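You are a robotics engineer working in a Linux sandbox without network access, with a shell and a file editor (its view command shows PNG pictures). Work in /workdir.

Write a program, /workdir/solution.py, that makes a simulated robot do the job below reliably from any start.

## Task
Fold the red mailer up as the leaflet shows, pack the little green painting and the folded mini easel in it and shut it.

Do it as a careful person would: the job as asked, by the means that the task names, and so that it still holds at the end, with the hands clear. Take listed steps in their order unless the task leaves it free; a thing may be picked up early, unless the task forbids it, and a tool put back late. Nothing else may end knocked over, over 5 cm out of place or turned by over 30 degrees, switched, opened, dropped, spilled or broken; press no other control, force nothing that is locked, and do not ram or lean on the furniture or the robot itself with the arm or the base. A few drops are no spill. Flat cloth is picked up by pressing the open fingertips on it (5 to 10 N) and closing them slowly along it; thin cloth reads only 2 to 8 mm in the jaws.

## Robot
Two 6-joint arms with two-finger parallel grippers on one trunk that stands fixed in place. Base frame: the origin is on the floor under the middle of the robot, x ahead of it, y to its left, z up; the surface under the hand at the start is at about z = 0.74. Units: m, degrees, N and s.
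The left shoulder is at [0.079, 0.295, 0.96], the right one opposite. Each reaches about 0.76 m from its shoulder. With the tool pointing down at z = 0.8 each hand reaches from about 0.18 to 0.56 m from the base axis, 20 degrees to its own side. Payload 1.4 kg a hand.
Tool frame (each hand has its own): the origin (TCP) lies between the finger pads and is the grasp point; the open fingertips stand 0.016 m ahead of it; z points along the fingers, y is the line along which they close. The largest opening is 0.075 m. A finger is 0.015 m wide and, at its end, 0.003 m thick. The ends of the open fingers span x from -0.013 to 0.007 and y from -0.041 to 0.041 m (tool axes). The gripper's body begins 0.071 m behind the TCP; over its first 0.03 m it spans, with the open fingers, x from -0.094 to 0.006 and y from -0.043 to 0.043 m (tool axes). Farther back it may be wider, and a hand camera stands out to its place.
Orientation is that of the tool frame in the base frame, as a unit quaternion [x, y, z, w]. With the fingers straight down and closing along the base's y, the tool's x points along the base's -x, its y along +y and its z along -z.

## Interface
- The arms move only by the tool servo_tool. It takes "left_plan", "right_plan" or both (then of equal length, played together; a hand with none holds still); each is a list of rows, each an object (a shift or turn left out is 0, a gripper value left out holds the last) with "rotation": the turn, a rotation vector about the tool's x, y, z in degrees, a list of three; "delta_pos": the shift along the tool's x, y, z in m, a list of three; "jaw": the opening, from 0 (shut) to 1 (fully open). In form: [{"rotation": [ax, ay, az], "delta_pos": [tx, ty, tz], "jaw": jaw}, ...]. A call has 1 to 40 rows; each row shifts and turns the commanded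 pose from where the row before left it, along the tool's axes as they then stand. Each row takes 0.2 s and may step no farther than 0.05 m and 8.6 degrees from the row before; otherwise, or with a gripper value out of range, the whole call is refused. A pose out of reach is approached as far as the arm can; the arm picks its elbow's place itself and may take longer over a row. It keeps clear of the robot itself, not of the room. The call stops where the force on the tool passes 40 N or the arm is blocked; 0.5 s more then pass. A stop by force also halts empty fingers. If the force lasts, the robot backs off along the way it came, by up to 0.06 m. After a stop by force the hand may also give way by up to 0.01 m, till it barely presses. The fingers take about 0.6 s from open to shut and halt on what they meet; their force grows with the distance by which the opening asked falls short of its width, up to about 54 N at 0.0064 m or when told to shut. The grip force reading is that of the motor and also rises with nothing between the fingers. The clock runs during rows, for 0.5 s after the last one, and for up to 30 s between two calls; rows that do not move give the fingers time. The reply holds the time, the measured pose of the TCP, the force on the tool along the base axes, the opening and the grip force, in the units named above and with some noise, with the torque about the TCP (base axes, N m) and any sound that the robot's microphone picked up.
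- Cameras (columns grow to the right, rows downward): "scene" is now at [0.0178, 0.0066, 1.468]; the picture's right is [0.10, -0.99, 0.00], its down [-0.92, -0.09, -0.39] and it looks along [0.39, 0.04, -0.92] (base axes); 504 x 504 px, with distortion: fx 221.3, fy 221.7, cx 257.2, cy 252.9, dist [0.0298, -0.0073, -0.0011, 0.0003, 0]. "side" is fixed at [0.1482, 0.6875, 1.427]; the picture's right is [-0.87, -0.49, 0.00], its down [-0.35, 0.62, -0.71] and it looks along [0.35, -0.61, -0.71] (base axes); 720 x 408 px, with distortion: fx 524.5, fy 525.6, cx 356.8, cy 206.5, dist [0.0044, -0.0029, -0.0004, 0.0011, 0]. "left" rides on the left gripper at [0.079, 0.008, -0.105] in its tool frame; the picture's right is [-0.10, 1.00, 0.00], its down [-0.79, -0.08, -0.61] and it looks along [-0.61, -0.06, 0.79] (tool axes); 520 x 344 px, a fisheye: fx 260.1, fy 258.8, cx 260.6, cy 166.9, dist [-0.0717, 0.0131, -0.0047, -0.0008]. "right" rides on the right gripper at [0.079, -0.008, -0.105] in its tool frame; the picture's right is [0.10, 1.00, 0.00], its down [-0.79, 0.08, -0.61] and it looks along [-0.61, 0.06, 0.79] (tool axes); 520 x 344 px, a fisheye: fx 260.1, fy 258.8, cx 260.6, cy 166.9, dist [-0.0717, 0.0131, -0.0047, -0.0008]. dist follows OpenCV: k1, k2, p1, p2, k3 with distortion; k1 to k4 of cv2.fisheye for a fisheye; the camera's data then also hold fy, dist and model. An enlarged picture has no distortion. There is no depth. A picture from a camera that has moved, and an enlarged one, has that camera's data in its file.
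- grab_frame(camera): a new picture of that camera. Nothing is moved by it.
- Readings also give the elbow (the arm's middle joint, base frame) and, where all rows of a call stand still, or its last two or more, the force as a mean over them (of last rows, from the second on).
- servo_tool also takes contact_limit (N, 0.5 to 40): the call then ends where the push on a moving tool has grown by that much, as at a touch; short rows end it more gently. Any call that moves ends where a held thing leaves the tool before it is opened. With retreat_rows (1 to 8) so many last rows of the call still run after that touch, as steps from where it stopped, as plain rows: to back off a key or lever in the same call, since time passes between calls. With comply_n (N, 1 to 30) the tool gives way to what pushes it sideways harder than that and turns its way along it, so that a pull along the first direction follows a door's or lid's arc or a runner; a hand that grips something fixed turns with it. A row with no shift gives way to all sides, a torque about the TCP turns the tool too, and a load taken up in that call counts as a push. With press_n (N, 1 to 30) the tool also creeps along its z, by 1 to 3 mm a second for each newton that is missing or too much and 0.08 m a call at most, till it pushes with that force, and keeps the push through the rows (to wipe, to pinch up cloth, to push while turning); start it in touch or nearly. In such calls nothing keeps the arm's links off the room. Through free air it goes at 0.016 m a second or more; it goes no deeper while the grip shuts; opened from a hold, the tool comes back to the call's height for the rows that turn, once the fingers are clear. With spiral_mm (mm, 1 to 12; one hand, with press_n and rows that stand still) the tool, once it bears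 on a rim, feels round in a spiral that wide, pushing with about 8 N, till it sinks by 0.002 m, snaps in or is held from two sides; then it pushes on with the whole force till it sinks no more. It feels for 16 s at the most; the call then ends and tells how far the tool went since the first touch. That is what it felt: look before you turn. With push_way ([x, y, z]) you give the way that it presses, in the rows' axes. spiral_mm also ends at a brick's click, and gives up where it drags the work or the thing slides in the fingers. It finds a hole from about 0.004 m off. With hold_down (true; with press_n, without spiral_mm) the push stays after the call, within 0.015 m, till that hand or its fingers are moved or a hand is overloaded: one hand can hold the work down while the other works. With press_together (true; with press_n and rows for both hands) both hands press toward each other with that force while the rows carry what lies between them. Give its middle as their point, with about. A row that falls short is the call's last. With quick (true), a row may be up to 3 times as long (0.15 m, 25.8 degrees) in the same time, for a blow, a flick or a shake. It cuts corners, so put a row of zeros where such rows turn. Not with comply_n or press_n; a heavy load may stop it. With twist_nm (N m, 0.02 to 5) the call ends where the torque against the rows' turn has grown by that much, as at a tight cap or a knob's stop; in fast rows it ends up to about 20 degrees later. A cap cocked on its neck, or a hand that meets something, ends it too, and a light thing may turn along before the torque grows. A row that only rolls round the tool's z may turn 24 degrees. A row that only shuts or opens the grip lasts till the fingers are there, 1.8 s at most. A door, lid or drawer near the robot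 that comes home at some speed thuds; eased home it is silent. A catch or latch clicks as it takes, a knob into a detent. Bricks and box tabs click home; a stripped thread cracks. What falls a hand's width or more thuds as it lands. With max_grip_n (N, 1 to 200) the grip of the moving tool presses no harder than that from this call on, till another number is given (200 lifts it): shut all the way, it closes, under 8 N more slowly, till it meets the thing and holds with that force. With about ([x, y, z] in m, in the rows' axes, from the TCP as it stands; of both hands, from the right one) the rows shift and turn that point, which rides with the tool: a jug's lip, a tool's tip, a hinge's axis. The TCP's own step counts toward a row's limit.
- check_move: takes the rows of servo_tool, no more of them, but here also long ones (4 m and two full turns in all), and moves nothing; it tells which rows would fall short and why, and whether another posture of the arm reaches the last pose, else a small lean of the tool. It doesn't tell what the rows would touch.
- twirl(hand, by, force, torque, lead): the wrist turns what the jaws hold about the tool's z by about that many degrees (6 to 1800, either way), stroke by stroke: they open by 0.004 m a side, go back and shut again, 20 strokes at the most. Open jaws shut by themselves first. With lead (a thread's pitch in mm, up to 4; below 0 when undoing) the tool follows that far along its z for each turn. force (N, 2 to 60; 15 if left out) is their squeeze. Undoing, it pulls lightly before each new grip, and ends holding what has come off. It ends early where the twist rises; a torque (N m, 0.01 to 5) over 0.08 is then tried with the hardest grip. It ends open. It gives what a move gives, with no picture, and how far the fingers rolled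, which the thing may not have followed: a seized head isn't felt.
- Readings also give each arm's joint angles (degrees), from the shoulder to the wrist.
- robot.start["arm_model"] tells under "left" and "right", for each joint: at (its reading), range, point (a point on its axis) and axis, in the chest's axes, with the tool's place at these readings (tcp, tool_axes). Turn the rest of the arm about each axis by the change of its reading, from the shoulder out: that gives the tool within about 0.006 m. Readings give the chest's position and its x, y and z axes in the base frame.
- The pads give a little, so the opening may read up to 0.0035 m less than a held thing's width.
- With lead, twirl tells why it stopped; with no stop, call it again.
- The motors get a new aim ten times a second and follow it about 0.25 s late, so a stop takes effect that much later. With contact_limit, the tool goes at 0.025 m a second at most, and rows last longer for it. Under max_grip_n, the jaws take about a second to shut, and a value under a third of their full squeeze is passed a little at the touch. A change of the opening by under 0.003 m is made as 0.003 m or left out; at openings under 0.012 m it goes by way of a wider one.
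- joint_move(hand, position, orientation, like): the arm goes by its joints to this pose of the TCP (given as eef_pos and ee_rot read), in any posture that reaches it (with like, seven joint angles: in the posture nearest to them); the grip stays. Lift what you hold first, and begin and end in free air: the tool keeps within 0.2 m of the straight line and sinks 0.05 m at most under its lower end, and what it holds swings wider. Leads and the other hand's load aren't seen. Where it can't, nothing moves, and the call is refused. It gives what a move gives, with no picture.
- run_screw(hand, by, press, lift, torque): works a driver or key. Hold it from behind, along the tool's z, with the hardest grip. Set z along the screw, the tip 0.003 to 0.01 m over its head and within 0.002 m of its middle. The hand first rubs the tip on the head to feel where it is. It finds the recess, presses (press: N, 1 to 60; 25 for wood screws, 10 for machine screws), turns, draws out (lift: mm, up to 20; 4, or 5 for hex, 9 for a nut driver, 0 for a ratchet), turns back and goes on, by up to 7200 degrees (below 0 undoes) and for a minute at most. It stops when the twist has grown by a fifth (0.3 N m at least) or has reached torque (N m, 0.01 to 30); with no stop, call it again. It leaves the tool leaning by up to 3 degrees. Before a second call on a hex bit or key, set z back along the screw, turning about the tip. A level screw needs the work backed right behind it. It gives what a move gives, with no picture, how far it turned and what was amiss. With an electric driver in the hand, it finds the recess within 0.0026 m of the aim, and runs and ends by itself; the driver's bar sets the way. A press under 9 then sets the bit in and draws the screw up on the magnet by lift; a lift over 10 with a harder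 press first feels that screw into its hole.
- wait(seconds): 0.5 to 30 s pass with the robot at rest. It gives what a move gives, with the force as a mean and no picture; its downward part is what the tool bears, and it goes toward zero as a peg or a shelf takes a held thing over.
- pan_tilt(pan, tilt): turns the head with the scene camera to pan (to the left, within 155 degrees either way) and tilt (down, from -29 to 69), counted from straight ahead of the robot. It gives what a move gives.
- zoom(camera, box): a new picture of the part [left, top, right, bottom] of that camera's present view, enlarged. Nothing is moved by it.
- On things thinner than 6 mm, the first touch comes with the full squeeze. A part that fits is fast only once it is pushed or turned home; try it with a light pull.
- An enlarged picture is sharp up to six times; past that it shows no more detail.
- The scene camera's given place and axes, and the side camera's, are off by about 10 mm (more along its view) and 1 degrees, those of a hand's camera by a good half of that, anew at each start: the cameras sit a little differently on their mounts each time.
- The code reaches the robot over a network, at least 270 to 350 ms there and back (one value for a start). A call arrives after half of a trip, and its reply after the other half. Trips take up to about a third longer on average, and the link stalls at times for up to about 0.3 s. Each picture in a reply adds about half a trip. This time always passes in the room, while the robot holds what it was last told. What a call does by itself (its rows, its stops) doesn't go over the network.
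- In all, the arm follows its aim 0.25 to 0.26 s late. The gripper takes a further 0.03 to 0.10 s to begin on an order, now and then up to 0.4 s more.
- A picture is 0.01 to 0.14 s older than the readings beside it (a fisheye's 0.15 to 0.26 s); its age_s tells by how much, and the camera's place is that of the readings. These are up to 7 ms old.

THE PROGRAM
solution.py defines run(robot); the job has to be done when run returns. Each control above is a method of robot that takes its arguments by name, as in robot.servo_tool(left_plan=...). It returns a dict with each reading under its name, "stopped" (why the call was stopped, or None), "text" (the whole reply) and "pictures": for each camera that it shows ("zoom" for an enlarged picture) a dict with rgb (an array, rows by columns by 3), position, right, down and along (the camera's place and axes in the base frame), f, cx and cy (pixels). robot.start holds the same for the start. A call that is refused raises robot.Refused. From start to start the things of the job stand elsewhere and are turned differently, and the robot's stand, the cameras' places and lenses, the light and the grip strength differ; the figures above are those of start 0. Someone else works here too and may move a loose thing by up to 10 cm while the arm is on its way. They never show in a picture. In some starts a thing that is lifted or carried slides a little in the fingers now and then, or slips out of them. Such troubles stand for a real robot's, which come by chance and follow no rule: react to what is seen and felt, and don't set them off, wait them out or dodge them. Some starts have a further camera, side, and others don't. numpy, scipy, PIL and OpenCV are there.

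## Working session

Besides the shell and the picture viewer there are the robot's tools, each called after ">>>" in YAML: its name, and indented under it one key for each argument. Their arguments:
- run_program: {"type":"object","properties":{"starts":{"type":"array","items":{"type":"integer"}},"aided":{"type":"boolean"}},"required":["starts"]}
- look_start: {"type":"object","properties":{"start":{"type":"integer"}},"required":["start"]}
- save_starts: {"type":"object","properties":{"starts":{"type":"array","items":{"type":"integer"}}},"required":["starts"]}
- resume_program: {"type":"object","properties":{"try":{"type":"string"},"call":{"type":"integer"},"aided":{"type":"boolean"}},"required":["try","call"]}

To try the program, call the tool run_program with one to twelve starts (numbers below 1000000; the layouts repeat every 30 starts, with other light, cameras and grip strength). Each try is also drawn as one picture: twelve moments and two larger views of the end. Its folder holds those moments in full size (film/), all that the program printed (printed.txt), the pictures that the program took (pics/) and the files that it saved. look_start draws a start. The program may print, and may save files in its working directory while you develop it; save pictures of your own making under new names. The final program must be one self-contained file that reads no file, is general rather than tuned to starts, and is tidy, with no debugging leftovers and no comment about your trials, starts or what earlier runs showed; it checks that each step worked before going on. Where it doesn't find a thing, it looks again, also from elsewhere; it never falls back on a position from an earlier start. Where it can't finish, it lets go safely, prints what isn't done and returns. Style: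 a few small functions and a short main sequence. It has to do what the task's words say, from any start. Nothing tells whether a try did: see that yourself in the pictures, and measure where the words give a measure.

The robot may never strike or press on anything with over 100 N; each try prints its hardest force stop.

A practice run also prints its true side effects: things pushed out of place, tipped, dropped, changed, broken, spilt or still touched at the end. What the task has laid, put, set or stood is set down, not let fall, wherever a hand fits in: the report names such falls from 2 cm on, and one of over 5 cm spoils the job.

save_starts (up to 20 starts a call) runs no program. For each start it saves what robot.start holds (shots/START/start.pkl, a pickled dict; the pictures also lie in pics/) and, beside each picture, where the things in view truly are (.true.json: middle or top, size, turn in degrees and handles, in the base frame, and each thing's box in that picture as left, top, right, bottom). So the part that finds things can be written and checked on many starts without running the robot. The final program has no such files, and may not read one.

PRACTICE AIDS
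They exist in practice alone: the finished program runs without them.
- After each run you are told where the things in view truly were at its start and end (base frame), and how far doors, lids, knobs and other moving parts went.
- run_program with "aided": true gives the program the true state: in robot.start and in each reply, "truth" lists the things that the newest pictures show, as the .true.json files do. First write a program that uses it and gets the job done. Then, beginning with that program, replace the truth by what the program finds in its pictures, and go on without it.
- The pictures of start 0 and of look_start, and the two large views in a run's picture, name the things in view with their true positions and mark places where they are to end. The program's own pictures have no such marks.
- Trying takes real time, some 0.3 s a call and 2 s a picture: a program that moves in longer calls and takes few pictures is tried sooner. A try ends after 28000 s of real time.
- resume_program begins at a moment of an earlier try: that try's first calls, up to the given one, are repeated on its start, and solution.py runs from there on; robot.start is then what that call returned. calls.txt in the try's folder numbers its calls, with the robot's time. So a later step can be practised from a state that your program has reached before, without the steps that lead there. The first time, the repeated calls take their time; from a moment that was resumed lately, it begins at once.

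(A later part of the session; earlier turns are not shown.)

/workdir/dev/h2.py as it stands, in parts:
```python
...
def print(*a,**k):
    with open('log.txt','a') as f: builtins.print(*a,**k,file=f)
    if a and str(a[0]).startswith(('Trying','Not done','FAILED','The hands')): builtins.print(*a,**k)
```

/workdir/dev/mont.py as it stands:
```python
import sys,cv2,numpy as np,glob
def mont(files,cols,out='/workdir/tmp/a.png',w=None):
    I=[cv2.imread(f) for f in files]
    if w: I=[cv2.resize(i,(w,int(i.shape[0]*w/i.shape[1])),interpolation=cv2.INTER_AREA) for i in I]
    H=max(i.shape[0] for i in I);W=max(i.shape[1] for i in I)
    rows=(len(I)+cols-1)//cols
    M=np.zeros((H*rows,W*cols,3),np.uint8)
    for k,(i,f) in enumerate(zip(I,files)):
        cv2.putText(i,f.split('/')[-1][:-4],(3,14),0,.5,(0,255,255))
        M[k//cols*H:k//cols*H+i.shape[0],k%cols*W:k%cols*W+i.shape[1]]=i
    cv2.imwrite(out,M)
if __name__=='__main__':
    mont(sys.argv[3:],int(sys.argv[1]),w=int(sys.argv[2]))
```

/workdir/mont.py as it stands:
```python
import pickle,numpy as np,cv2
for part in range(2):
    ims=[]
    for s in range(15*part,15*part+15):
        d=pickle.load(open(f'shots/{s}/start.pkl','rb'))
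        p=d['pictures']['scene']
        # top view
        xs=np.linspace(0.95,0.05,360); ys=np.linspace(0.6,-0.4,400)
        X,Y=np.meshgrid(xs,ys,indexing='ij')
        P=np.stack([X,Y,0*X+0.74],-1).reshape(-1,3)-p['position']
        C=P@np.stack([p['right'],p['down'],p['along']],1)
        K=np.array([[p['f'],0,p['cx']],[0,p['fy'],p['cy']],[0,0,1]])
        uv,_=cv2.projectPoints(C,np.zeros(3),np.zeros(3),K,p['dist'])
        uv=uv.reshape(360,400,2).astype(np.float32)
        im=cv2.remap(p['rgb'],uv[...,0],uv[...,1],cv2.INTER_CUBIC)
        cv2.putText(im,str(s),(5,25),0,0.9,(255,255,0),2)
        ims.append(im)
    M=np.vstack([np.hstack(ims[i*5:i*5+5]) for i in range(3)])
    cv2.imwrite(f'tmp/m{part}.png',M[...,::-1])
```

>>> run_program:
  starts: [60,62,63,65,69,70,81,86]
  aided: true

```text
start 60: the program ran to its end; ended at 1158 s after 504 calls; force stops 2, the hardest at 40 N; side effects: none; picture: runs/103_start60/film.png
truly, at the start (base frame, m): red mailer middle [0.389, 0.192, 0.741], turned -138.0 degrees; little green painting middle [0.347, -0.11, 0.748], turned -13.0 degrees; red mailer inside top [0.392, 0.189, 0.743], turned -138.0 degrees; folded mini easel middle [0.502, -0.123, 0.749], turned -153.0 degrees; red mailer front wall middle [0.332, 0.256, 0.741], turned to 0.0 degrees (shut 90.0, open 0.0); red mailer right front ear middle [0.251, 0.182, 0.741], turned to -0.0 degrees (shut 90.0, open 0.0); red mailer right outer wall middle [0.301, 0.113, 0.741], turned to -0.0 degrees (shut 90.0, open 0.0); red mailer right wall top middle [0.276, 0.091, 0.741], turned to 0.0 degrees (shut 90.0, open 0.0); red mailer back wall middle [0.446, 0.127, 0.741], turned to -0.0 degrees (shut 90.0, open 0.0); red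 mailer right back ear middle [0.363, 0.055, 0.741], turned to 0.0 degrees (shut 90.0, open 0.0); red mailer left front ear middle [0.415, 0.328, 0.741], turned to -0.0 degrees (shut 90.0, open 0.0); red mailer left outer wall middle [0.478, 0.27, 0.741], turned to -0.0 degrees (shut 90.0, open 0.0); red mailer right inner wall middle [0.252, 0.07, 0.741], turned to 0.0 degrees (shut 90.0, open 0.0); red mailer left back ear middle [0.528, 0.201, 0.741], turned to 0.0 degrees (shut 90.0, open 0.0); red mailer left wall top middle [0.502, 0.292, 0.741], turned to 0.0 degrees (shut 90.0, open 0.0); red mailer lid middle [0.502, 0.064, 0.741], turned to -0.0 degrees (shut 90.0, open 0.0)
truly, at the end (base frame, m): red mailer middle [0.397, 0.004, 0.741], turned -91.0 degrees; little green painting middle [0.406, -0.031, 0.751], turned -84.0 degrees; red mailer inside top [0.401, 0.004, 0.743], turned -91.0 degrees; folded mini easel middle [0.402, 0.03, 0.752], turned -90.0 degrees; catch beaker middle [0.335, 0.465, 0.775], turned -90.0 degrees; thumb nut middle [0.431, 0.465, 0.757], turned -90.0 degrees; thumb nut middle [0.483, 0.465, 0.757], turned -90.0 degrees; spacer tube middle [0.529, 0.465, 0.787], turned -90.0 degrees; peg board middle [0.505, 0.465, 0.753], turned -90.0 degrees; drain hopper middle [0.335, 0.69, 0.765], turned -90.0 degrees; spacer tube middle [0.579, 0.465, 0.787], turned -90.0 degrees; red mailer left wall top middle [0.398, 0.089, 0.801], turned to 84.2 degrees (shut 90.0, open 0.0); red mailer right wall top middle [0.396, -0.081, 0.801], turned to 89.4 degrees (shut 90.0, open 0.0); red mailer left front ear middle [0.366, 0.089, 0.77], turned to 89.5 degrees (shut 90.0, open 0.0); red mailer right front ear middle [0.364, -0.081,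 0.77], turned to 89.5 degrees (shut 90.0, open 0.0); red mailer left outer wall middle [0.398, 0.093, 0.771], turned to 89.6 degrees (shut 90.0, open 0.0)
truly, parts that move: red mailer front wall turns from 90 (shut) to 0 (open) degrees: 0 at the start, 0 to 89.6 on the way, 89.3 at the end; red mailer right front ear turns from 90 (shut) to 0 (open) degrees: -0 at the start, -0.1 to 172 on the way, 89.5 at the end; red mailer right outer wall turns from 90 (shut) to 0 (open) degrees: -0 at the start, -0.1 to 90.4 on the way, 89.5 at the end; red mailer right wall top turns from 90 (shut) to 0 (open) degrees: 0 at the start, -0.2 to 94.6 on the way, 89.4 at the end; red mailer back wall turns from 90 (shut) to 0 (open) degrees: -0 at the start, -0.1 to 92.4 on the way, 90.9 at the end; red mailer right back ear turns from 90 (shut) to 0 (open) degrees: 0 at the start, -0.1 to 172 on the way, 89.5 at the end; red mailer left front ear turns from 90 (shut) to 0 (open) degrees: -0 at the start, -0 to 172 on the way, 89.5 at the end; red mailer left outer wall turns from 90 (shut) to 0 (open) degrees: -0 at the start, -0 to 90.4 on the way, 89.6 at the end

start 62: the program ran to its end; ended at 1050 s after 441 calls; force stops 0; side effects: none; picture: runs/103_start62/film.png
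truly, at the start (base frame, m): red mailer middle [0.495, 0.261, 0.741], turned -75.0 degrees; little green painting middle [0.464, -0.078, 0.748], turned -67.0 degrees; red mailer inside top [0.499, 0.262, 0.743], turned -75.0 degrees; folded mini easel middle [0.581, -0.082, 0.749], turned -31.0 degrees; catch beaker middle [0.435, 0.515, 0.775], turned -90.0 degrees; red mailer left front ear middle [0.385, 0.345, 0.741], turned to -0.0 degrees (shut 90.0, open 0.0); red mailer left inner wall middle [0.447, 0.438, 0.741], turned to 0.0 degrees (shut 90.0, open 0.0); red mailer left wall top middle [0.455, 0.407, 0.741], turned to 0.0 degrees (shut 90.0, open 0.0); red mailer left outer wall middle [0.464, 0.375, 0.741], turned to -0.0 degrees (shut 90.0, open 0.0); drain hopper middle [0.435, 0.74, 0.765], turned -90.0 degrees; thumb nut middle [0.531, 0.515, 0.757], turned -90.0 degrees; red mailer front wall middle [0.413, 0.238, 0.741], turned to 0.0 degrees (shut 90.0, open 0.0); red mailer left back ear middle [0.548, 0.389, 0.741], turned to 0.0 degrees (shut 90.0, open 0.0); thumb nut middle [0.583, 0.515, 0.757], turned -90.0 degrees
truly, at the end (base frame, m): red mailer middle [0.409, -0.001, 0.741], turned -92.0 degrees; little green painting middle [0.416, -0.039, 0.751], turned -86.0 degrees; red mailer inside top [0.413, -0.001, 0.743], turned -92.0 degrees; folded mini easel middle [0.415, 0.026, 0.752], turned -91.0 degrees; catch beaker middle [0.435, 0.515, 0.775], turned -90.0 degrees; thumb nut middle [0.531, 0.515, 0.757], turned -90.0 degrees; thumb nut middle [0.583, 0.515, 0.757], turned -90.0 degrees; red mailer right lid wing middle [0.463, -0.102, 0.856], turned to 0.1 degrees (shut 90.0, open 0.0); red mailer left lid wing middle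 [0.472, 0.095, 0.856], turned to -0.5 degrees (shut 90.0, open 0.0); red mailer left wall top middle [0.413, 0.084, 0.801], turned to 81.3 degrees (shut 90.0, open 0.0); red mailer left front ear middle [0.381, 0.086, 0.77], turned to 89.5 degrees (shut 90.0, open 0.0); red mailer right wall top middle [0.406, -0.086, 0.8], turned to 92.3 degrees (shut 90.0, open 0.0); drain hopper middle [0.435, 0.74, 0.765], turned -90.0 degrees; red mailer right front ear middle [0.374, -0.085, 0.77], turned to 89.5 degrees (shut 90.0, open 0.0); red mailer left outer wall middle [0.413, 0.088, 0.771], turned to 89.6 degrees (shut 90.0, open 0.0); spacer tube middle [0.629, 0.515, 0.787], turned -90.0 degrees
truly, parts that move: red mailer left front ear turns from 90 (shut) to 0 (open) degrees: -0 at the start, -0 to 172 on the way, 89.5 at the end; red mailer left inner wall turns from 90 (shut) to 0 (open) degrees: 0 at the start, -0.1 to 110.7 on the way, 97.9 at the end; red mailer left wall top turns from 90 (shut) to 0 (open) degrees: 0 at the start, -0.1 to 98.9 on the way, 81.3 at the end; red mailer left outer wall turns from 90 (shut) to 0 (open) degrees: -0 at the start, -0 to 90.4 on the way, 89.6 at the end; red mailer front wall turns from 90 (shut) to 0 (open) degrees: 0 at the start, -0.1 to 89.3 on the way, 89.3 at the end; red mailer left back ear turns from 90 (shut) to 0 (open) degrees: 0 at the start, 0 to 172 on the way, 89.5 at the end; red mailer right front ear turns from 90 (shut) to 0 (open) degrees: -0 at the start, -0 to 172 on the way, 89.5 at the end; red mailer back wall turns from 90 (shut) to 0 (open) degrees: -0 at the start, -0 to 91.1 on the way, 89.7 at the end
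Trying again: the easel does not lie in the mailer.
Trying again: the easel lies out of reach.
Trying again: the easel lies out of reach.
Trying again: the easel lies out of reach.
Not done: packing the painting and the easel, shutting the lid, because the easel lies out of reach.

start 63: the program ran to its end; ended at 1124 s after 498 calls; force stops 0; side effects: none; picture: runs/103_start63/film.png
truly, at the start (base frame, m): red mailer middle [0.398, 0.115, 0.741], turned -72.0 degrees; little green painting middle [0.334, -0.217, 0.748], turned 57.0 degrees; red mailer inside top [0.402, 0.116, 0.743], turned -72.0 degrees; folded mini easel middle [0.616, -0.11, 0.749], turned -168.0 degrees; red mailer front wall middle [0.316, 0.088, 0.741], turned to 0.0 degrees (shut 90.0, open 0.0); red mailer left front ear middle [0.283, 0.193, 0.741], turned to -0.0 degrees (shut 90.0, open 0.0); red mailer left outer wall middle [0.361, 0.227, 0.741], turned to -0.0 degrees (shut 90.0, open 0.0); red mailer left wall top middle [0.351, 0.258, 0.741], turned to 0.0 degrees (shut 90.0, open 0.0); red mailer left inner wall middle [0.341, 0.289, 0.741], turned to 0.0 degrees (shut 90.0, open 0.0); red mailer right front ear middle [0.351, -0.016, 0.741], turned to -0.0 degrees (shut 90.0, open 0.0); red mailer back wall middle [0.48, 0.141, 0.741], turned to -0.0 degrees (shut 90.0, open 0.0); red mailer left back ear middle [0.444, 0.245, 0.741], turned to 0.0 degrees (shut 90.0, open 0.0); red mailer right outer wall middle [0.434, 0.003, 0.741], turned to -0.0 degrees (shut 90.0, open 0.0); catch beaker middle [0.335, 0.365, 0.775], turned -90.0 degrees; red mailer right wall top middle [0.444, -0.029, 0.741], turned to 0.0 degrees (shut 90.0, open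 0.0); red mailer right back ear middle [0.512, 0.036, 0.741], turned to 0.0 degrees (shut 90.0, open 0.0)
truly, at the end (base frame, m): red mailer middle [0.402, 0.0, 0.741], turned -90.0 degrees; little green painting middle [0.413, -0.037, 0.751], turned 98.0 degrees; red mailer inside top [0.406, 0.0, 0.743], turned -90.0 degrees; folded mini easel middle [0.393, 0.024, 0.752], turned 90.0 degrees; catch beaker middle [0.335, 0.365, 0.775], turned -90.0 degrees; drain hopper middle [0.335, 0.59, 0.765], turned -90.0 degrees; thumb nut middle [0.431, 0.365, 0.757], turned -90.0 degrees; thumb nut middle [0.483, 0.365, 0.757], turned -90.0 degrees; spacer tube middle [0.529, 0.365, 0.787], turned -90.0 degrees; peg board middle [0.505, 0.365, 0.753], turned -90.0 degrees; spacer tube middle [0.579, 0.365, 0.787], turned -90.0 degrees; red mailer left wall top middle [0.402, 0.085, 0.801], turned to 82.4 degrees (shut 90.0, open 0.0); red mailer right wall top middle [0.403, -0.085, 0.801], turned to 86.1 degrees (shut 90.0, open 0.0); red mailer left front ear middle [0.37, 0.085, 0.77], turned to 89.5 degrees (shut 90.0, open 0.0); red mailer right front ear middle [0.371, -0.085, 0.77], turned to 89.5 degrees (shut 90.0, open 0.0); red mailer left outer wall middle [0.402, 0.088, 0.771], turned to 89.6 degrees (shut 90.0, open 0.0)
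truly, parts that move: red mailer front wall turns from 90 (shut) to 0 (open) degrees: 0 at the start, 0 to 89.7 on the way, 89.3 at the end; red mailer left front ear turns from 90 (shut) to 0 (open) degrees: -0 at the start, -0 to 172 on the way, 89.5 at the end; red mailer left outer wall turns from 90 (shut) to 0 (open) degrees: -0 at the start, -0.1 to 90.4 on the way, 89.6 at the end; red mailer left wall top turns from 90 (shut) to 0 (open) degrees: 0 at the start, -0.1 to 98.8 on the way, 82.4 at the end; red mailer left inner wall turns from 90 (shut) to 0 (open) degrees: 0 at the start, -0.1 to 103 on the way, 96.8 at the end; red mailer right front ear turns from 90 (shut) to 0 (open) degrees: -0 at the start, -0 to 172 on the way, 89.5 at the end; red mailer back wall turns from 90 (shut) to 0 (open) degrees: -0 at the start, -0 to 92.4 on the way, 91.1 at the end; red mailer left back ear turns from 90 (shut) to 0 (open) degrees: 0 at the start, 0 to 172 on the way, 89.5 at the end
Trying again: the easel is not in the hand.

start 65: the program ran to its end; ended at 1421 s after 614 calls; force stops 1, the hardest at 40 N; side effects: none; picture: runs/103_start65/film.png
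truly, at the start (base frame, m): red mailer middle [0.384, 0.215, 0.741], turned -75.0 degrees; little green painting middle [0.294, -0.011, 0.748], turned -44.0 degrees; red mailer inside top [0.388, 0.216, 0.743], turned -75.0 degrees; folded mini easel middle [0.467, -0.094, 0.749], turned -11.0 degrees; red mailer left front ear middle [0.274, 0.299, 0.741], turned to -0.0 degrees (shut 90.0, open 0.0); red mailer front wall middle [0.302, 0.192, 0.741], turned to 0.0 degrees (shut 90.0, open 0.0); red mailer left outer wall middle [0.353, 0.329, 0.741], turned to -0.0 degrees (shut 90.0, open 0.0); red mailer left wall top middle [0.344, 0.361, 0.741], turned to 0.0 degrees (shut 90.0, open 0.0); poured clock face middle [0.565, -0.585, 0.788], turned -90.0 degrees; red mailer left inner wall middle [0.336, 0.392, 0.741], turned to 0.0 degrees (shut 90.0, open 0.0); round rest middle [0.565, -0.585, 0.762], turned -90.0 degrees; red mailer left back ear middle [0.437, 0.344, 0.741], turned to 0.0 degrees (shut 90.0, open 0.0); catch beaker middle [0.285, 0.465, 0.775], turned -90.0 degrees; red mailer back wall middle [0.468, 0.238, 0.741], turned to -0.0 degrees (shut 90.0, open 0.0); red mailer right front ear middle [0.332, 0.087, 0.741], turned to -0.0 degrees (shut 90.0, open 0.0); red mailer right outer wall middle [0.416, 0.101, 0.741], turned to -0.0 degrees (shut 90.0, open 0.0)
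truly, at the end (base frame, m): red mailer middle [0.412, 0.004, 0.741], turned -84.0 degrees; little green painting middle [0.412, -0.479, 0.748], turned -117.0 degrees; red mailer inside top [0.416, 0.005, 0.743], turned -84.0 degrees; folded mini easel middle [0.41, -0.393, 0.749], turned -105.0 degrees; catch beaker middle [0.285, 0.465, 0.775], turned -90.0 degrees; thumb nut middle [0.381, 0.465, 0.757], turned -90.0 degrees; thumb nut middle [0.433, 0.465, 0.757], turned -90.0 degrees; spacer tube middle [0.479, 0.465, 0.787], turned -90.0 degrees; peg board middle [0.455, 0.465, 0.753], turned -90.0 degrees; spacer tube middle [0.529, 0.465, 0.787], turned -90.0 degrees; drain hopper middle [0.285, 0.69, 0.765], turned -90.0 degrees; red mailer left inner wall middle [0.393, 0.186, 0.747], turned to 7.1 degrees (shut 90.0, open 0.0); red mailer right inner wall middle [0.426, -0.134, 0.794], turned to 57.6 degrees (shut 90.0, open 0.0); red mailer left wall top middle [0.396, 0.154, 0.742], turned to 3.5 degrees (shut 90.0, open 0.0); red mailer right wall top middle [0.427, -0.141, 0.764], turned to 31.6 degrees (shut 90.0, open 0.0); red mailer left front ear middle [0.347, 0.089, 0.779], turned to 74.9 degrees (shut 90.0, open 0.0)
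truly, parts that move: red mailer left front ear turns from 90 (shut) to 0 (open) degrees: -0 at the start, -0 to 172 on the way, 74.9 at the end; red mailer front wall turns from 90 (shut) to 0 (open) degrees: 0 at the start, 0 to 88 on the way, 50.8 at the end; red mailer left outer wall turns from 90 (shut) to 0 (open) degrees: -0 at the start, -1.9 to 4 on the way, 0.1 at the end; red mailer left wall top turns from 90 (shut) to 0 (open) degrees: 0 at the start, -0.3 to 18.6 on the way, 3.5 at the end; red mailer left inner wall turns from 90 (shut) to 0 (open) degrees: 0 at the start, -0.1 to 27.7 on the way, 7.1 at the end; red mailer left back ear turns from 90 (shut) to 0 (open) degrees: 0 at the start, -0.1 to 172 on the way, 85.8 at the end; red mailer back wall turns from 90 (shut) to 0 (open) degrees: -0 at the start, -0 to 92.5 on the way, 55.2 at the end; red mailer right front ear turns from 90 (shut) to 0 (open) degrees: -0 at the start, -0 to 172 on the way, 90.7 at the end
Trying again: the tabs of the right side wall do not click home.
Trying again: the right inner wall does not come down.
Trying again: the right inner wall does not come down.
Trying again: the right inner wall does not come down.
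Not done: folding the mailer, packing the painting and the easel, shutting the lid, because the right inner wall does not come down.

start 69: the program ran to its end; ended at 1949 s after 817 calls; force stops 3, the hardest at 40 N; side effects: none; picture: runs/103_start69/film.png
truly, at the start (base frame, m): red mailer middle [0.374, 0.127, 0.741], turned -101.0 degrees; little green painting middle [0.402, -0.157, 0.748], turned 43.0 degrees; red mailer inside top [0.378, 0.126, 0.743], turned -101.0 degrees; folded mini easel middle [0.514, -0.09, 0.749], turned 87.0 degrees; red mailer front wall middle [0.29, 0.144, 0.741], turned to 0.0 degrees (shut 90.0, open 0.0); red mailer left outer wall middle [0.397, 0.243, 0.741], turned to -0.0 degrees (shut 90.0, open 0.0); red mailer left front ear middle [0.312, 0.252, 0.741], turned to -0.0 degrees (shut 90.0, open 0.0); red mailer back wall middle [0.458, 0.11, 0.741], turned to -0.0 degrees (shut 90.0, open 0.0); red mailer left wall top middle [0.403, 0.275, 0.741], turned to 0.0 degrees (shut 90.0, open 0.0); red mailer left back ear middle [0.478, 0.218, 0.741], turned to 0.0 degrees (shut 90.0, open 0.0); red mailer left inner wall middle [0.41, 0.307, 0.741], turned to 0.0 degrees (shut 90.0, open 0.0); red mailer right outer wall middle [0.35, 0.011, 0.741], turned to -0.0 degrees (shut 90.0, open 0.0); red mailer right front ear middle [0.269, 0.036, 0.741], turned to -0.0 degrees (shut 90.0, open 0.0); red mailer right back ear middle [0.435, 0.003, 0.741], turned to 0.0 degrees (shut 90.0, open 0.0); red mailer right wall top middle [0.344, -0.021, 0.741], turned to 0.0 degrees (shut 90.0, open 0.0); red mailer lid middle [0.541, 0.094, 0.741], turned to -0.0 degrees (shut 90.0, open 0.0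)
truly, at the end (base frame, m): red mailer middle [0.375, 0.014, 0.741], turned -84.0 degrees; little green painting middle [0.388, -0.482, 0.748], turned 63.0 degrees; red mailer inside top [0.379, 0.014, 0.743], turned -84.0 degrees; folded mini easel middle [0.387, -0.385, 0.749], turned 76.0 degrees; catch beaker middle [0.335, 0.465, 0.775], turned -90.0 degrees; thumb nut middle [0.431, 0.465, 0.757], turned -90.0 degrees; thumb nut middle [0.483, 0.465, 0.757], turned -90.0 degrees; red mailer left inner wall middle [0.355, 0.195, 0.749], turned to 11.3 degrees (shut 90.0, open 0.0); spacer tube middle [0.529, 0.465, 0.787], turned -90.0 degrees; drain hopper middle [0.335, 0.69, 0.765], turned -90.0 degrees; peg board middle [0.505, 0.465, 0.753], turned -90.0 degrees; red mailer left wall top middle [0.358, 0.164, 0.742], turned to 1.9 degrees (shut 90.0, open 0.0); red mailer left front ear middle [0.309, 0.1, 0.778], turned to 71.8 degrees (shut 90.0, open 0.0); spacer tube middle [0.579, 0.465, 0.787], turned -90.0 degrees; red mailer left outer wall middle [0.362, 0.131, 0.742], turned to 0.2 degrees (shut 90.0, open 0.0); red mailer right wall top middle [0.389, -0.111, 0.791], turned to 43.6 degrees (shut 90.0, open 0.0)
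truly, parts that move: red mailer front wall turns from 90 (shut) to 0 (open) degrees: 0 at the start, 0 to 87.5 on the way, 50.5 at the end; red mailer left outer wall turns from 90 (shut) to 0 (open) degrees: -0 at the start, -0 to 3.4 on the way, 0.2 at the end; red mailer left front ear turns from 90 (shut) to 0 (open) degrees: -0 at the start, -0.1 to 172 on the way, 71.8 at the end; red mailer back wall turns from 90 (shut) to 0 (open) degrees: -0 at the start, -0.1 to 92.4 on the way, 46.4 at the end; red mailer left wall top turns from 90 (shut) to 0 (open) degrees: 0 at the start, -0.1 to 16.1 on the way, 1.9 at the end; red mailer left back ear turns from 90 (shut) to 0 (open) degrees: 0 at the start, 0 to 172 on the way, 71.7 at the end; red mailer left inner wall turns from 90 (shut) to 0 (open) degrees: 0 at the start, -0.1 to 32.2 on the way, 11.3 at the end; red mailer right outer wall turns from 90 (shut) to 0 (open) degrees: -0 at the start, -0.1 to 90.1 on the way, 50.7 at the end
Trying again: the easel is not in the hand.
Trying again: stopped in row 6 (right hand): the force on the tool passed its limit at 40 N (the readings are from after the stop); the commanded pose is now the measured one.
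Trying again: the mailer's front panel is not folded.
Trying again: the tabs of the right side wall do not click home.
Trying again: the front wall is not between the fingers.
Trying again: the mailer does not slide to where both hands can fold it.
Trying again: the mailer does not slide to where both hands can fold it.
Not done: folding the mailer, packing the painting and the easel, shutting the lid, because the mailer does not slide to where both hands can fold it.

start 70: the program ran to its end; ended at 1340 s after 577 calls; force stops 0; side effects: none; picture: runs/103_start70/film.png
truly, at the start (base frame, m): red mailer middle [0.473, 0.159, 0.741], turned -95.0 degrees; little green painting middle [0.449, -0.148, 0.748], turned 38.0 degrees; red mailer inside top [0.477, 0.159, 0.743], turned -95.0 degrees; folded mini easel middle [0.646, -0.089, 0.749], turned -153.0 degrees; red mailer front wall middle [0.387, 0.166, 0.741], turned to -0.0 degrees (shut 90.0, open 0.0); red mailer left front ear middle [0.397, 0.275, 0.741], turned to -0.0 degrees (shut 90.0, open 0.0); red mailer right front ear middle [0.38, 0.056, 0.741], turned to -0.0 degrees (shut 90.0, open 0.0); red mailer right inner wall middle [0.458, -0.023, 0.741], turned to 0.0 degrees (shut 90.0, open 0.0); red mailer left outer wall middle [0.482, 0.277, 0.741], turned to -0.0 degrees (shut 90.0, open 0.0); red mailer right wall top middle [0.461, 0.009, 0.741], turned to 0.0 degrees (shut 90.0, open 0.0); red mailer right outer wall middle [0.463, 0.042, 0.741], turned to -0.0 degrees (shut 90.0, open 0.0); red mailer left wall top middle [0.485, 0.31, 0.741], turned to 0.0 degrees (shut 90.0, open 0.0); red mailer back wall middle [0.559, 0.152, 0.741], turned to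 -0.0 degrees (shut 90.0, open 0.0); red mailer left inner wall middle [0.487, 0.342, 0.741], turned to 0.0 degrees (shut 90.0, open 0.0); red mailer left back ear middle [0.566, 0.262, 0.741], turned to 0.0 degrees (shut 90.0, open 0.0); red mailer right back ear middle [0.548, 0.043, 0.741], turned to 0.0 degrees (shut 90.0, open 0.0)
truly, at the end (base frame, m): red mailer middle [0.423, 0.001, 0.741], turned -80.0 degrees; little green painting middle [0.45, -0.484, 0.748], turned 66.0 degrees; red mailer inside top [0.427, 0.002, 0.743], turned -80.0 degrees; folded mini easel middle [0.457, -0.413, 0.749], turned -130.0 degrees; catch beaker middle [0.485, 0.465, 0.775], turned -90.0 degrees; red mailer left inner wall middle [0.393, 0.181, 0.748], turned to 8.8 degrees (shut 90.0, open 0.0); red mailer left wall top middle [0.398, 0.15, 0.742], turned to 1.7 degrees (shut 90.0, open 0.0); thumb nut middle [0.581, 0.465, 0.757], turned -90.0 degrees; red mailer right inner wall middle [0.447, -0.137, 0.793], turned to 59.4 degrees (shut 90.0, open 0.0); red mailer right wall top middle [0.448, -0.143, 0.763], turned to 29.9 degrees (shut 90.0, open 0.0); red mailer left front ear middle [0.354, 0.083, 0.778], turned to 72.8 degrees (shut 90.0, open 0.0); drain hopper middle [0.485, 0.69, 0.765], turned -90.0 degrees; red mailer right front ear middle [0.384, -0.092, 0.779], turned to 89.9 degrees (shut 90.0, open 0.0); red mailer left outer wall middle [0.404, 0.118, 0.742], turned to 0.4 degrees (shut 90.0, open 0.0); red mailer right outer wall middle [0.443, -0.114, 0.751], turned to 18.4 degrees (shut 90.0, open 0.0); thumb nut middle [0.633, 0.465, 0.757], turned -90.0 degrees
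truly, parts that move: red mailer front wall turns from 90 (shut) to 0 (open) degrees: -0 at the start, -0.1 to 90.7 on the way, 52.3 at the end; red mailer left front ear turns from 90 (shut) to 0 (open) degrees: -0 at the start, -0 to 172 on the way, 72.8 at the end; red mailer right front ear turns from 90 (shut) to 0 (open) degrees: -0 at the start, -0 to 172 on the way, 89.9 at the end; red mailer right inner wall turns from 90 (shut) to 0 (open) degrees: 0 at the start, 0 to 118 on the way, 59.4 at the end; red mailer left outer wall turns from 90 (shut) to 0 (open) degrees: -0 at the start, -0 to 3.6 on the way, 0.4 at the end; red mailer right wall top turns from 90 (shut) to 0 (open) degrees: 0 at the start, 0 to 71.7 on the way, 29.9 at the end; red mailer right outer wall turns from 90 (shut) to 0 (open) degrees: -0 at the start, -0.1 to 90.3 on the way, 18.4 at the end; red mailer left wall top turns from 90 (shut) to 0 (open) degrees: 0 at the start, -0.2 to 15.9 on the way, 1.7 at the end
Trying again: the easel is not in the hand.
Trying again: the tabs of the right side wall do not click home.
Trying again: the right inner wall does not come down.
Trying again: the mailer's front panel is not folded.
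Trying again: the right inner wall does not come down.
Not done: folding the mailer, packing the painting and the easel, shutting the lid, because the right inner wall does not come down.

start 81: the program ran to its end; ended at 1569 s after 685 calls; force stops 0; side effects: none; picture: runs/103_start81/film.png
truly, at the start (base frame, m): red mailer middle [0.445, 0.24, 0.741], turned -67.0 degrees; little green painting middle [0.68, -0.009, 0.748], turned -74.0 degrees; red mailer inside top [0.449, 0.242, 0.743], turned -67.0 degrees; folded mini easel middle [0.381, -0.058, 0.749], turned 41.0 degrees; red mailer left front ear middle [0.324, 0.307, 0.741], turned to -0.0 degrees (shut 90.0, open 0.0); red mailer left outer wall middle [0.398, 0.348, 0.741], turned to -0.0 degrees (shut 90.0, open 0.0); red mailer front wall middle [0.366, 0.206, 0.741], turned to 0.0 degrees (shut 90.0, open 0.0); red mailer left wall top middle [0.385, 0.378, 0.741], turned to 0.0 degrees (shut 90.0, open 0.0); red mailer left inner wall middle [0.372, 0.408, 0.741], turned to 0.0 degrees (shut 90.0, open 0.0); red mailer left back ear middle [0.479, 0.374, 0.741], turned to 0.0 degrees (shut 90.0, open 0.0); catch beaker middle [0.385, 0.515, 0.775], turned -90.0 degrees; red mailer back wall middle [0.524, 0.274, 0.741], turned to -0.0 degrees (shut 90.0, open 0.0); red mailer right front ear middle [0.411, 0.106, 0.741], turned to -0.0 degrees (shut 90.0, open 0.0); red mailer right outer wall middle [0.492, 0.132, 0.741], turned to -0.0 degrees (shut 90.0, open 0.0); thumb nut middle [0.481, 0.515, 0.757], turned -90.0 degrees; red mailer left lid wing middle [0.563, 0.399, 0.741], turned to 0.0 degrees (shut 90.0, open 0.0)
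truly, at the end (base frame, m): red mailer middle [0.403, 0.075, 0.777], turned -126.0 degrees; little green painting middle [0.447, -0.493, 0.748], turned -114.0 degrees; red mailer inside top [0.406, 0.072, 0.775], turned -126.0 degrees; folded mini easel middle [0.445, -0.386, 0.749], turned 77.0 degrees; catch beaker middle [0.385, 0.515, 0.775], turned -90.0 degrees; thumb nut middle [0.481, 0.515, 0.757], turned -90.0 degrees; red mailer left front ear middle [0.439, 0.18, 0.841], turned to 32.3 degrees (shut 90.0, open 0.0); thumb nut middle [0.533, 0.515, 0.757], turned -90.0 degrees; red mailer front wall middle [0.365, 0.103, 0.841], turned to 46.0 degrees (shut 90.0, open 0.0); red mailer left inner wall middle [0.519, 0.214, 0.79], turned to 9.8 degrees (shut 90.0, open 0.0); spacer tube middle [0.579, 0.515, 0.787], turned -90.0 degrees; red mailer left wall top middle [0.496, 0.193, 0.782], turned to 4.6 degrees (shut 90.0, open 0.0); peg board middle [0.555, 0.515, 0.753], turned -90.0 degrees; red mailer left outer wall middle [0.475, 0.168, 0.779], turned to 6.0 degrees (shut 90.0, open 0.0); drain hopper middle [0.385, 0.74, 0.765], turned -90.0 degrees; red mailer right inner wall middle [0.349, -0.056, 0.82], turned to 58.0 degrees (shut 90.0, open 0.0)
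truly, parts that move: red mailer left front ear turns from 90 (shut) to 0 (open) degrees: -0 at the start, -0 to 172 on the way, 32.3 at the end; red mailer left outer wall turns from 90 (shut) to 0 (open) degrees: -0 at the start, -0 to 17.7 on the way, 6 at the end; red mailer front wall turns from 90 (shut) to 0 (open) degrees: 0 at the start, 0 to 87.8 on the way, 46 at the end; red mailer left wall top turns from 90 (shut) to 0 (open) degrees: 0 at the start, -0.2 to 18.1 on the way, 4.6 at the end; red mailer left inner wall turns from 90 (shut) to 0 (open) degrees: 0 at the start, 0 to 28 on the way, 9.8 at the end; red mailer left back ear turns from 90 (shut) to 0 (open) degrees: 0 at the start, 0 to 172 on the way, 55.5 at the end; red mailer back wall turns from 90 (shut) to 0 (open) degrees: -0 at the start, -0 to 92.4 on the way, 37.6 at the end; red mailer right front ear turns from 90 (shut) to 0 (open) degrees: -0 at the start, -0 to 172 on the way, 58.5 at the end
Trying again: the tabs of the right side wall do not click home.
Trying again: the mailer cannot be made out.
Trying again: the right inner wall does not come down.
Trying again: the mailer cannot be made out.
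Not done: folding the mailer, packing the painting and the easel, shutting the lid, because the mailer cannot be made out.

start 86: the program ran to its end; ended at 1585 s after 694 calls; force stops 0; side effects: none; picture: runs/103_start86/film.png
truly, at the start (base frame, m): red mailer middle [0.479, -0.042, 0.741], turned 28.0 degrees; little green painting middle [0.405, -0.289, 0.748], turned -106.0 degrees; red mailer inside top [0.477, -0.038, 0.743], turned 28.0 degrees; folded mini easel middle [0.592, -0.23, 0.749], turned 96.0 degrees; red mailer left lid wing middle [0.311, 0.062, 0.741], turned to 0.0 degrees (shut 90.0, open 0.0); red mailer left inner wall middle [0.318, -0.129, 0.741], turned to 0.0 degrees (shut 90.0, open 0.0); red mailer left back ear middle [0.342, -0.02, 0.741], turned to 0.0 degrees (shut 90.0, open 0.0); red mailer left front ear middle [0.423, -0.168, 0.741], turned to -0.0 degrees (shut 90.0, open 0.0); red mailer left wall top middle [0.346, -0.114, 0.741], turned to 0.0 degrees (shut 90.0, open 0.0); red mailer left outer wall middle [0.375, -0.098, 0.741], turned to -0.0 degrees (shut 90.0, open 0.0); red mailer lid middle [0.398, 0.108, 0.741], turned to -0.0 degrees (shut 90.0, open 0.0); red mailer tuck flap middle [0.359, 0.179, 0.741], turned to -0.0 degrees (shut 90.0, open 0.0); red mailer back wall middle [0.438, 0.034, 0.741], turned to -0.0 degrees (shut 90.0, open 0.0); red mailer front wall middle [0.52, -0.117, 0.741], turned to 0.0 degrees (shut 90.0, open 0.0); red mailer right lid wing middle [0.484, 0.156, 0.741], turned to 0.0 degrees (shut 90.0, open 0.0); catch beaker middle [0.335, 0.315, 0.775], turned -90.0 degrees
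truly, at the end (base frame, m): red mailer middle [0.4, 0.001, 0.741], turned -83.0 degrees; little green painting middle [0.413, -0.478, 0.748], turned -116.0 degrees; red mailer inside top [0.404, 0.001, 0.743], turned -83.0 degrees; folded mini easel middle [0.416, -0.385, 0.749], turned 76.0 degrees; catch beaker middle [0.335, 0.315, 0.775], turned -90.0 degrees; drain hopper middle [0.335, 0.54, 0.765], turned -90.0 degrees; thumb nut middle [0.431, 0.315, 0.757], turned -90.0 degrees; thumb nut middle [0.483, 0.315, 0.757], turned -90.0 degrees; spacer tube middle [0.529, 0.315, 0.787], turned -90.0 degrees; red mailer left inner wall middle [0.379, 0.182, 0.747], turned to 8.8 degrees (shut 90.0, open 0.0); peg board middle [0.505, 0.315, 0.753], turned -90.0 degrees; red mailer right inner wall middle [0.416, -0.138, 0.794], turned to 58.2 degrees (shut 90.0, open 0.0); red mailer left wall top middle [0.383, 0.151, 0.742], turned to 1.0 degrees (shut 90.0, open 0.0); spacer tube middle [0.579, 0.315, 0.787], turned -90.0 degrees; red mailer right wall top middle [0.416, -0.145, 0.764], turned to 29.3 degrees (shut 90.0, open 0.0); red mailer left front ear middle [0.334, 0.086, 0.778], turned to 72.5 degrees (shut 90.0, open 0.0)
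truly, parts that move: red mailer left lid wing turns from 90 (shut) to 0 (open) degrees: 0 at the start, -0.5 to 0.2 on the way, -0.5 at the end; red mailer left inner wall turns from 90 (shut) to 0 (open) degrees: 0 at the start, 0 to 31.6 on the way, 8.8 at the end; red mailer left back ear turns from 90 (shut) to 0 (open) degrees: 0 at the start, 0 to 172 on the way, 85.4 at the end; red mailer left front ear turns from 90 (shut) to 0 (open) degrees: -0 at the start, -0 to 172 on the way, 72.5 at the end; red mailer left wall top turns from 90 (shut) to 0 (open) degrees: 0 at the start, -2.3 to 16.1 on the way, 1 at the end; red mailer left outer wall turns from 90 (shut) to 0 (open) degrees: -0 at the start, -1.7 to 6.5 on the way, 0.3 at the end; red mailer lid turns from 90 (shut) to 0 (open) degrees: -0 at the start, -8 to 0.1 on the way, -0.9 at the end; red mailer tuck flap turns from 90 (shut) to 0 (open) degrees: -0 at the start, -0.6 to 0.5 on the way, -0.4 at the end
Trying again: the tabs of the right side wall do not click home.
Trying again: the mailer's front panel is not folded.
Trying again: the right inner wall does not come down.
Trying again: the mailer's front panel is not folded.
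Not done: folding the mailer, packing the painting and the easel, shutting the lid, because the right inner wall does not come down.
```

```bash
cd /workdir; for k in 60 63 62 65 70 81 86 69; do echo "== $k"; awk '/fold_first_side|^off/{p=1} p{print} /slide_tray|click home/{if(p)exit}' runs/103_start$k/log.txt | cut -c1-170 | tail -12; done
```

```text
== 60
#22 fold_first_side 0 1 y0  front=87  | g 3 0 f 17 27
off 47.01 off 41.7 off 14.45 off -20.47 #23 fold_first_side 0 1 y0  back=91 lfe=99 lbe=93  | g 12 74 f 16 25
   raised front=88 back=92 rfe=91 ro=83 rt=7 ri=16 lfe=91 lbe=93 lt=3 | R[-4 -1 1] f[3 -2 0] g50.2 L[0 -8 -7] f[-1 0 22] g74.1
   rolled front=87 rbe=90 ro=90 rt=71 ri=109 | R[-1 2 2] f[-3 1 1] g8.4 L[0 -8 -7] f[1 0 22] g74.1
   >> heard: click, click
   stroke rt=81 ri=100 | R[0 0 -4] f[0 2 7] g9.5 L[0 -9 -6] f[0 4 21] g73.7
#24 slide_tray -2 -3 y1    lfe:103/83 | g 9 74 f 25 24
== 63
#18 fold_first_side 0 1 y0  front=86  | g 2 0 f 13 29
off 41.54 off 39.72 off 14.45 off -23.3 #19 fold_first_side 0 1 y-0  back=92 lbe=95  | g 12 74 f 13 24
   raised front=87 back=92 rfe=91 rw=-3 ro=81 rt=9 ri=16 lfe=91 lbe=99 | R[-2 -3 -1] f[1 -1 -1] g50.4 L[0 -7 -7] f[0 0 22] g74.0
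   rolled back=91 rbe=90 ro=90 rt=70 ri=110 | R[-2 2 1] f[-4 4 1] g8.8 L[0 -7 -7] f[0 1 22] g74.0
   stroke  | R[0 0 0] f[2 -5 24] g8.4 L[0 -7 -7] f[-1 3 19] g74.0
   stroke front=86 rt=80 ri=100 lfe=87 lbe=91 | R[0 -1 -3] f[-1 -1 13] g9.6 L[2 -6 -7] f[-6 6 14] g73.6
#20 slide_tray -7 3 y-1 *   ERR 1 3 y-1 t2 lfe:97/73 lbe:92/78 | g 9 74 f 25 23
== 62
#23 fold_first_side 1 1 y0  front=86  | g 2 0 f 13 29
off 41.07 off 36.1 off -0.7 #24 fold_first_side 1 -0 y-0  back=88  | g 12 74 f 12 23
   raised front=86 back=90 rfe=91 ro=80 rt=7 ri=18 lfe=91 lbe=93 | R[-2 -1 2] f[1 0 0] g49.8 L[2 -3 -7] f[0 0 21] g74.1
   rolled rbe=90 ro=90 rt=71 ri=109 | R[0 3 2] f[-3 4 0] g8.4 L[1 -4 -7] f[0 0 21] g74.1
   >> heard: click, click
   stroke rt=81 ri=99 | R[0 1 -4] f[-1 1 8] g9.5 L[1 -4 -7] f[1 0 22] g73.7
#25 slide_tray -2 -2 y0  lbe=79  lfe:96/76 | g 9 74 f 24 22
== 65
#19 fold_first_side 0 2 y0  front=86  | g 2 0 f 14 26
off 38.39 off 37.15 off 3.05 #20 fold_first_side 0 -0 y0  back=89  | g 12 74 f 14 23
   raised front=86 back=92 rfe=91 ro=81 rt=8 ri=16 lfe=90 lbe=89 lt=4 | R[-3 -2 -1] f[1 -1 -1] g49.8 L[4 -6 -6] f[-1 0 21] g73.8
   rolled rbe=90 ro=90 rt=68 ri=112 | R[-1 4 -1] f[-3 4 -2] g8.3 L[4 -6 -6] f[0 -1 21] g73.9
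   stroke  | R[0 2 -3] f[1 -2 16] g9.2 L[3 -6 -6] f[-1 1 19] g74.1
   stroke front=82 lfe=77 lbe=84 | R[-1 0 -7] f[-1 -1 9] g9.4 L[4 -5 -7] f[-4 6 14] g73.8
   stroke back=88 lfe=71 lbe=79 | R[-1 -2 -7] f[0 -1 8] g9.2 L[3 -6 -7] f[1 -5 21] g73.6
   stroke back=91 | R[1 -4 -7] f[0 -1 17] g9.2 L[3 -9 -8] f[-5 4 13] g73.8
   stroke lfe=67 lbe=72 | R[1 -4 -8] f[1 -2 16] g9.0 L[3 -9 -9] f[-3 2 13] g73.9
Trying again: the tabs of the right side wall do not click home.
== 70
#20 fold_first_side 0 1 y0  front=86  | g 2 0 f 13 27
off 40.42 off 41.04 off 1.81 #21 fold_first_side -0 0 y0  back=91  | g 12 74 f 10 24
   raised front=85 back=92 rfe=91 rw=-3 ro=80 rt=8 ri=16 lfe=90 lbe=91 | R[-1 -3 -1] f[2 -2 -2] g50.0 L[1 -7 -8] f[0 -1 20] g74.2
   rolled back=91 rbe=90 ro=90 rt=66 ri=113 | R[-1 2 -1] f[-3 2 -4] g8.4 L[1 -6 -8] f[0 1 18] g74.2
   stroke lfe=87 | R[0 -1 -3] f[-2 0 16] g9.3 L[1 -6 -8] f[-2 2 17] g74.4
   stroke front=82 lfe=74 lbe=85 | R[0 -2 0] f[1 -4 25] g8.6 L[2 -5 -9] f[-3 5 14] g74.1
   stroke back=87 lfe=71 | R[0 -3 -3] f[-1 -1 14] g9.1 L[1 -6 -8] f[3 -4 23] g74.0
   stroke back=91 | R[1 -5 -5] f[-1 -1 16] g9.2 L[-1 -10 -10] f[-4 5 14] g74.1
   stroke lfe=66 lbe=79 | R[1 -5 -6] f[0 -2 20] g9.0 L[-1 -10 -10] f[-5 2 13] g74.2
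Trying again: the tabs of the right side wall do not click home.
== 81
#25 fold_first_side 0 1 y0  front=86  | g 3 0 f 13 28
off 39.2 off 36.51 off 3.87 #26 fold_first_side 0 1 y0  back=92  | g 13 74 f 13 23
   raised front=86 back=92 rfe=91 rw=-3 ro=80 rt=9 ri=16 lfe=90 lbe=92 lt=4 | R[-2 -3 1] f[1 0 -1] g49.8 L[2 -8 -7] f[0 0 21] g73.9
   rolled back=91 rbe=90 ro=90 rt=67 ri=113 lfe=86 | R[-2 3 1] f[-2 1 -3] g8.4 L[2 -7 -7] f[0 0 19] g73.9
   stroke  | R[-1 1 -2] f[0 0 12] g9.3 L[1 -7 -7] f[-1 1 20] g74.1
   stroke front=82 lfe=75 lbe=84 | R[-1 -1 2] f[1 -3 26] g8.6 L[3 -6 -8] f[-2 5 14] g73.8
   stroke lfe=71 | R[-1 0 -2] f[-1 -1 12] g9.2 L[2 -9 -8] f[3 -6 23] g73.6
   stroke rt=63 ri=117 lfe=66 lbe=68 | R[-1 -3 -6] f[-1 0 10] g9.1 L[3 -9 -10] f[-5 5 12] g73.9
   stroke lfe=59 lbe=58 | R[1 -5 -5] f[-1 -1 16] g9.0 L[3 -11 -10] f[-4 2 12] g73.9
Trying again: the tabs of the right side wall do not click home.
== 86
#23 fold_first_side 0 1 y0  front=87  | g 2 0 f 18 27
off 42.49 off 36.01 off 8.25 off -19.33 #24 fold_first_side -0 1 y0  back=91  | g 13 74 f 16 24
   raised front=87 back=92 rfe=92 rw=-4 ro=81 rt=9 ri=18 lfe=90 lbe=95 | R[-3 -2 1] f[1 0 -2] g50.0 L[0 -9 -7] f[-1 2 22] g74.2
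   rolled back=91 rbe=90 ro=90 rt=68 ri=113 | R[-1 3 0] f[-1 2 0] g8.3 L[1 -8 -7] f[3 0 23] g74.2
   stroke lbe=90 | R[0 -1 -3] f[1 -3 13] g9.2 L[0 -9 -7] f[0 1 21] g74.3
   stroke front=82 lfe=81 lbe=83 | R[0 -3 -5] f[-1 0 8] g9.4 L[2 -9 -7] f[-4 5 15] g74.0
   stroke  | R[0 -5 -5] f[-1 -1 12] g9.2 L[0 -12 -8] f[3 -4 23] g73.8
   stroke lfe=69 lbe=69 | R[0 -5 -6] f[0 0 14] g9.2 L[1 -10 -9] f[-8 7 11] g74.0
   stroke rt=64 ri=116 | R[-1 -7 -7] f[-1 0 12] g8.8 L[2 -11 -10] f[-5 2 13] g74.0
Trying again: the tabs of the right side wall do not click home.
== 69
#20 fold_first_side 1 1 y0  front=86 ri=7  | g 2 0 f 14 28
off 49.52 off 45.19 off 16.15 off -13.97 #21 fold_first_side -0 -0 y0  back=91 lbe=97  | g 13 74 f 13 23
   raised front=84 back=92 rfe=91 rw=-3 ro=79 rt=7 ri=18 lfe=91 lbe=104 | R[-2 0 0] f[1 0 -1] g49.9 L[3 -5 -8] f[-2 2 19] g73.8
   rolled front=83 back=91 rbe=90 ro=90 rt=67 ri=113 lfe=87 | R[-5 4 2] f[-4 2 0] g8.5 L[3 -5 -8] f[0 0 20] g73.8
   stroke  | R[-3 2 -5] f[-2 1 6] g9.5 L[3 -4 -8] f[0 1 19] g73.6
   stroke lfe=76 lbe=98 | R[-3 0 -5] f[-2 1 6] g9.5 L[3 -4 -9] f[-4 4 13] g73.6
   stroke lbe=106 | R[-3 -1 -5] f[-3 0 6] g9.5 L[1 -6 -8] f[1 -5 20] g73.8
   stroke rt=71 ri=109 lfe=62 lbe=76 | R[-2 0 -7] f[-3 1 10] g9.3 L[4 -6 -11] f[-5 6 11] g73.6
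   stroke lbe=72 | R[-1 -1 -6] f[-2 -1 12] g9.3 L[4 -8 -11] f[-2 4 14] g73.6
Trying again: the tabs of the right side wall do not click home.
```

```bash
cd /workdir && for k in 60 63 62; do echo "== $k"; awk '/slide_tray/{p++} p==1{print}' runs/103_start$k/log.txt | cut -c1-150 | tail -n +2; done; grep -h -A3 "rolled" runs/09[2367]*/printed.txt | cut -c1-120 | grep "rolled\|stroke\|click"| head -40; python3 dev/mont.py 3 620 $(for k in 60 86 70; do python3 - <<E
import glob
f=sorted(glob.glob('runs/103_start$k/pics/*right.png'));n=[int(x.split('/')[-1][:3]) for x in f]
i=[j for j in range(len(f)) if n[j]>240][0];print(*f[i+1:i+3])
E
done | tr '\n' ' ' | awk '{print $1,$3,$5,$2,$4,$6}')
```

```text
== 60
   raised back=89 rt=91 ri=89 lo=76 lt=10 li=18 | R[4 -5 -1] f[1 1 1] g8.7 L[-5 -1 2] f[2 -2 0] g49.8
   rolled lbe=90 lo=90 lt=70 li=110 | R[3 -4 -1] f[0 -1 2] g8.7 L[-6 5 3] f[-4 3 2] g8.4
   >> heard: click, click
   stroke front=89 lt=81 li=99 | R[1 -4 -1] f[0 -1 1] g8.7 L[-4 1 -5] f[-1 1 7] g9.5
== 63
   raised back=89 rt=88 ri=92 lfe=91 lo=74 lt=9 li=19 | R[4 -4 -1] f[3 0 7] g8.8 L[-6 1 1] f[2 -2 0] g50.0
   rolled lo=90 lt=77 li=103 | R[1 -3 -1] f[0 -1 5] g8.8 L[-10 6 3] f[-6 2 4] g8.8
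   >> heard: click, click
   stroke front=88 lt=82 li=99 | R[0 -3 -1] f[0 -1 6] g8.8 L[-8 3 -5] f[-3 1 6] g9.6
== 62
   raised rt=93 ri=87 lo=77 lt=9 li=17 | R[4 -4 -1] f[2 -2 5] g8.6 L[-5 -2 0] f[4 -1 2] g49.8
   rolled lbe=90 lo=90 lt=70 li=111 | R[3 -4 -1] f[1 -2 4] g8.6 L[-8 3 3] f[-5 3 3] g8.6
   >> heard: click, click
   stroke front=89 lt=81 li=99 | R[2 -4 -1] f[0 -1 5] g8.6 L[-6 0 -5] f[-3 1 8] g9.7
   rolled front=84 back=83 rbe=90 ro=90 rt=68 ri=112 | R[-4 3 2] f[-5 3 -1] g8.5 L[2 0 -6] f[0 -2 19] g72.9
   stroke rt=77 ri=103 | R[-3 1 -1] f[-2 -1 16] g9.6 L[2 0 -6] f[0 -1 19] g72.9
   >> heard: click, click
   stroke front=83 back=85 rt=81 ri=100 lfe=73 lbe=91 | R[-3 0 -4] f[-2 1 8] g9.6 L[4 -1 -6] f[-1 3 16] g72.2
   rolled lo=90 lt=71 li=109 | R[3 -2 -1] f[1 -2 10] g8.5 L[-8 3 4] f[-5 1 3] g8.9
   >> heard: click, click
   stroke front=88 back=88 lt=82 li=99 | R[3 -1 -2] f[0 -3 12] g8.5 L[-6 1 -4] f[-2 0 8] g9.6
   rolled ro=90 rt=69 ri=111 | R[-2 4 3] f[-1 0 0] g8.4 L[-1 -7 -6] f[-2 -1 20] g72.6
   >> heard: click, click
   stroke back=87 rt=81 ri=99 | R[-1 3 -3] f[-1 0 9] g9.4 L[-1 -6 -6] f[-2 -2 20] g72.2
   rolled lo=90 lt=70 li=110 | R[1 0 0] f[1 0 12] g8.6 L[-3 3 1] f[-3 -1 0] g8.5
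   >> heard: click, click
   stroke front=88 back=88 lt=82 li=99 | R[1 0 0] f[1 -3 13] g8.6 L[-3 1 -4] f[-1 1 8] g9.5
   rolled front=86 back=88 ro=90 rt=69 ri=111 | R[-2 3 3] f[-4 5 1] g8.3 L[2 -2 -6] f[-1 0 19] g72.4
   >> heard: click, click
   stroke rt=81 ri=100 | R[-2 1 -3] f[-1 1 10] g9.4 L[2 -2 -6] f[0 0 18] g72.0
   rolled lo=90 lt=71 li=109 | R[3 -1 -1] f[2 -1 13] g8.6 L[-7 4 3] f[-5 3 5] g8.6
   >> heard: click, click
   stroke front=88 lt=82 li=99 | R[2 -1 -1] f[2 0 13] g8.6 L[-5 1 -2] f[-3 1 10] g9.7
   rolled rbe=90 ro=90 rt=60 ri=120 lfe=83 | R[-4 2 -2] f[-6 3 -6] g8.5 L[2 -5 -7] f[-3 0 15] g72.0
   stroke lbe=103 | R[-4 -1 -5] f[-1 -1 11] g9.2 L[2 -5 -7] f[-4 1 14] g72.0
   stroke lfe=66 lbe=88 | R[-4 -2 -6] f[-3 1 8] g9.5 L[4 -5 -7] f[-3 2 14] g71.7
   stroke lfe=62 | R[-4 -2 -5] f[-2 -1 13] g9.2 L[3 -6 -7] f[1 -5 21] g72.0
   rolled ro=90 rt=68 ri=112 lt=4 | R[-2 5 1] f[-5 4 0] g8.4 L[2 -4 -7] f[0 -2 20] g73.0
   >> heard: click, click
   stroke back=87 rt=81 ri=100 | R[-1 3 -2] f[-1 -1 15] g9.5 L[2 -4 -7] f[-2 0 19] g73.0
   rolled ro=90 rt=68 ri=112 | R[-3 3 3] f[-3 2 1] g8.8 L[2 -9 -7] f[0 0 20] g74.0
   stroke rt=74 ri=106 | R[-3 1 1] f[1 -4 26] g9.0 L[2 -9 -8] f[-1 2 19] g74.0
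   stroke front=84 rt=80 ri=100 lfe=80 lbe=88 | R[-3 -2 -5] f[-1 1 6] g9.5 L[3 -7 -8] f[-5 5 12] g73.7
   rolled back=88 lo=90 lt=73 li=107 | R[0 -4 -3] f[-1 -1 4] g8.5 L[-6 4 3] f[-6 2 2] g8.8
   >> heard: click, click
   stroke front=88 lt=81 li=99 | R[-1 -5 -3] f[0 -1 5] g8.5 L[-5 1 -3] f[-2 1 6] g9.7
```

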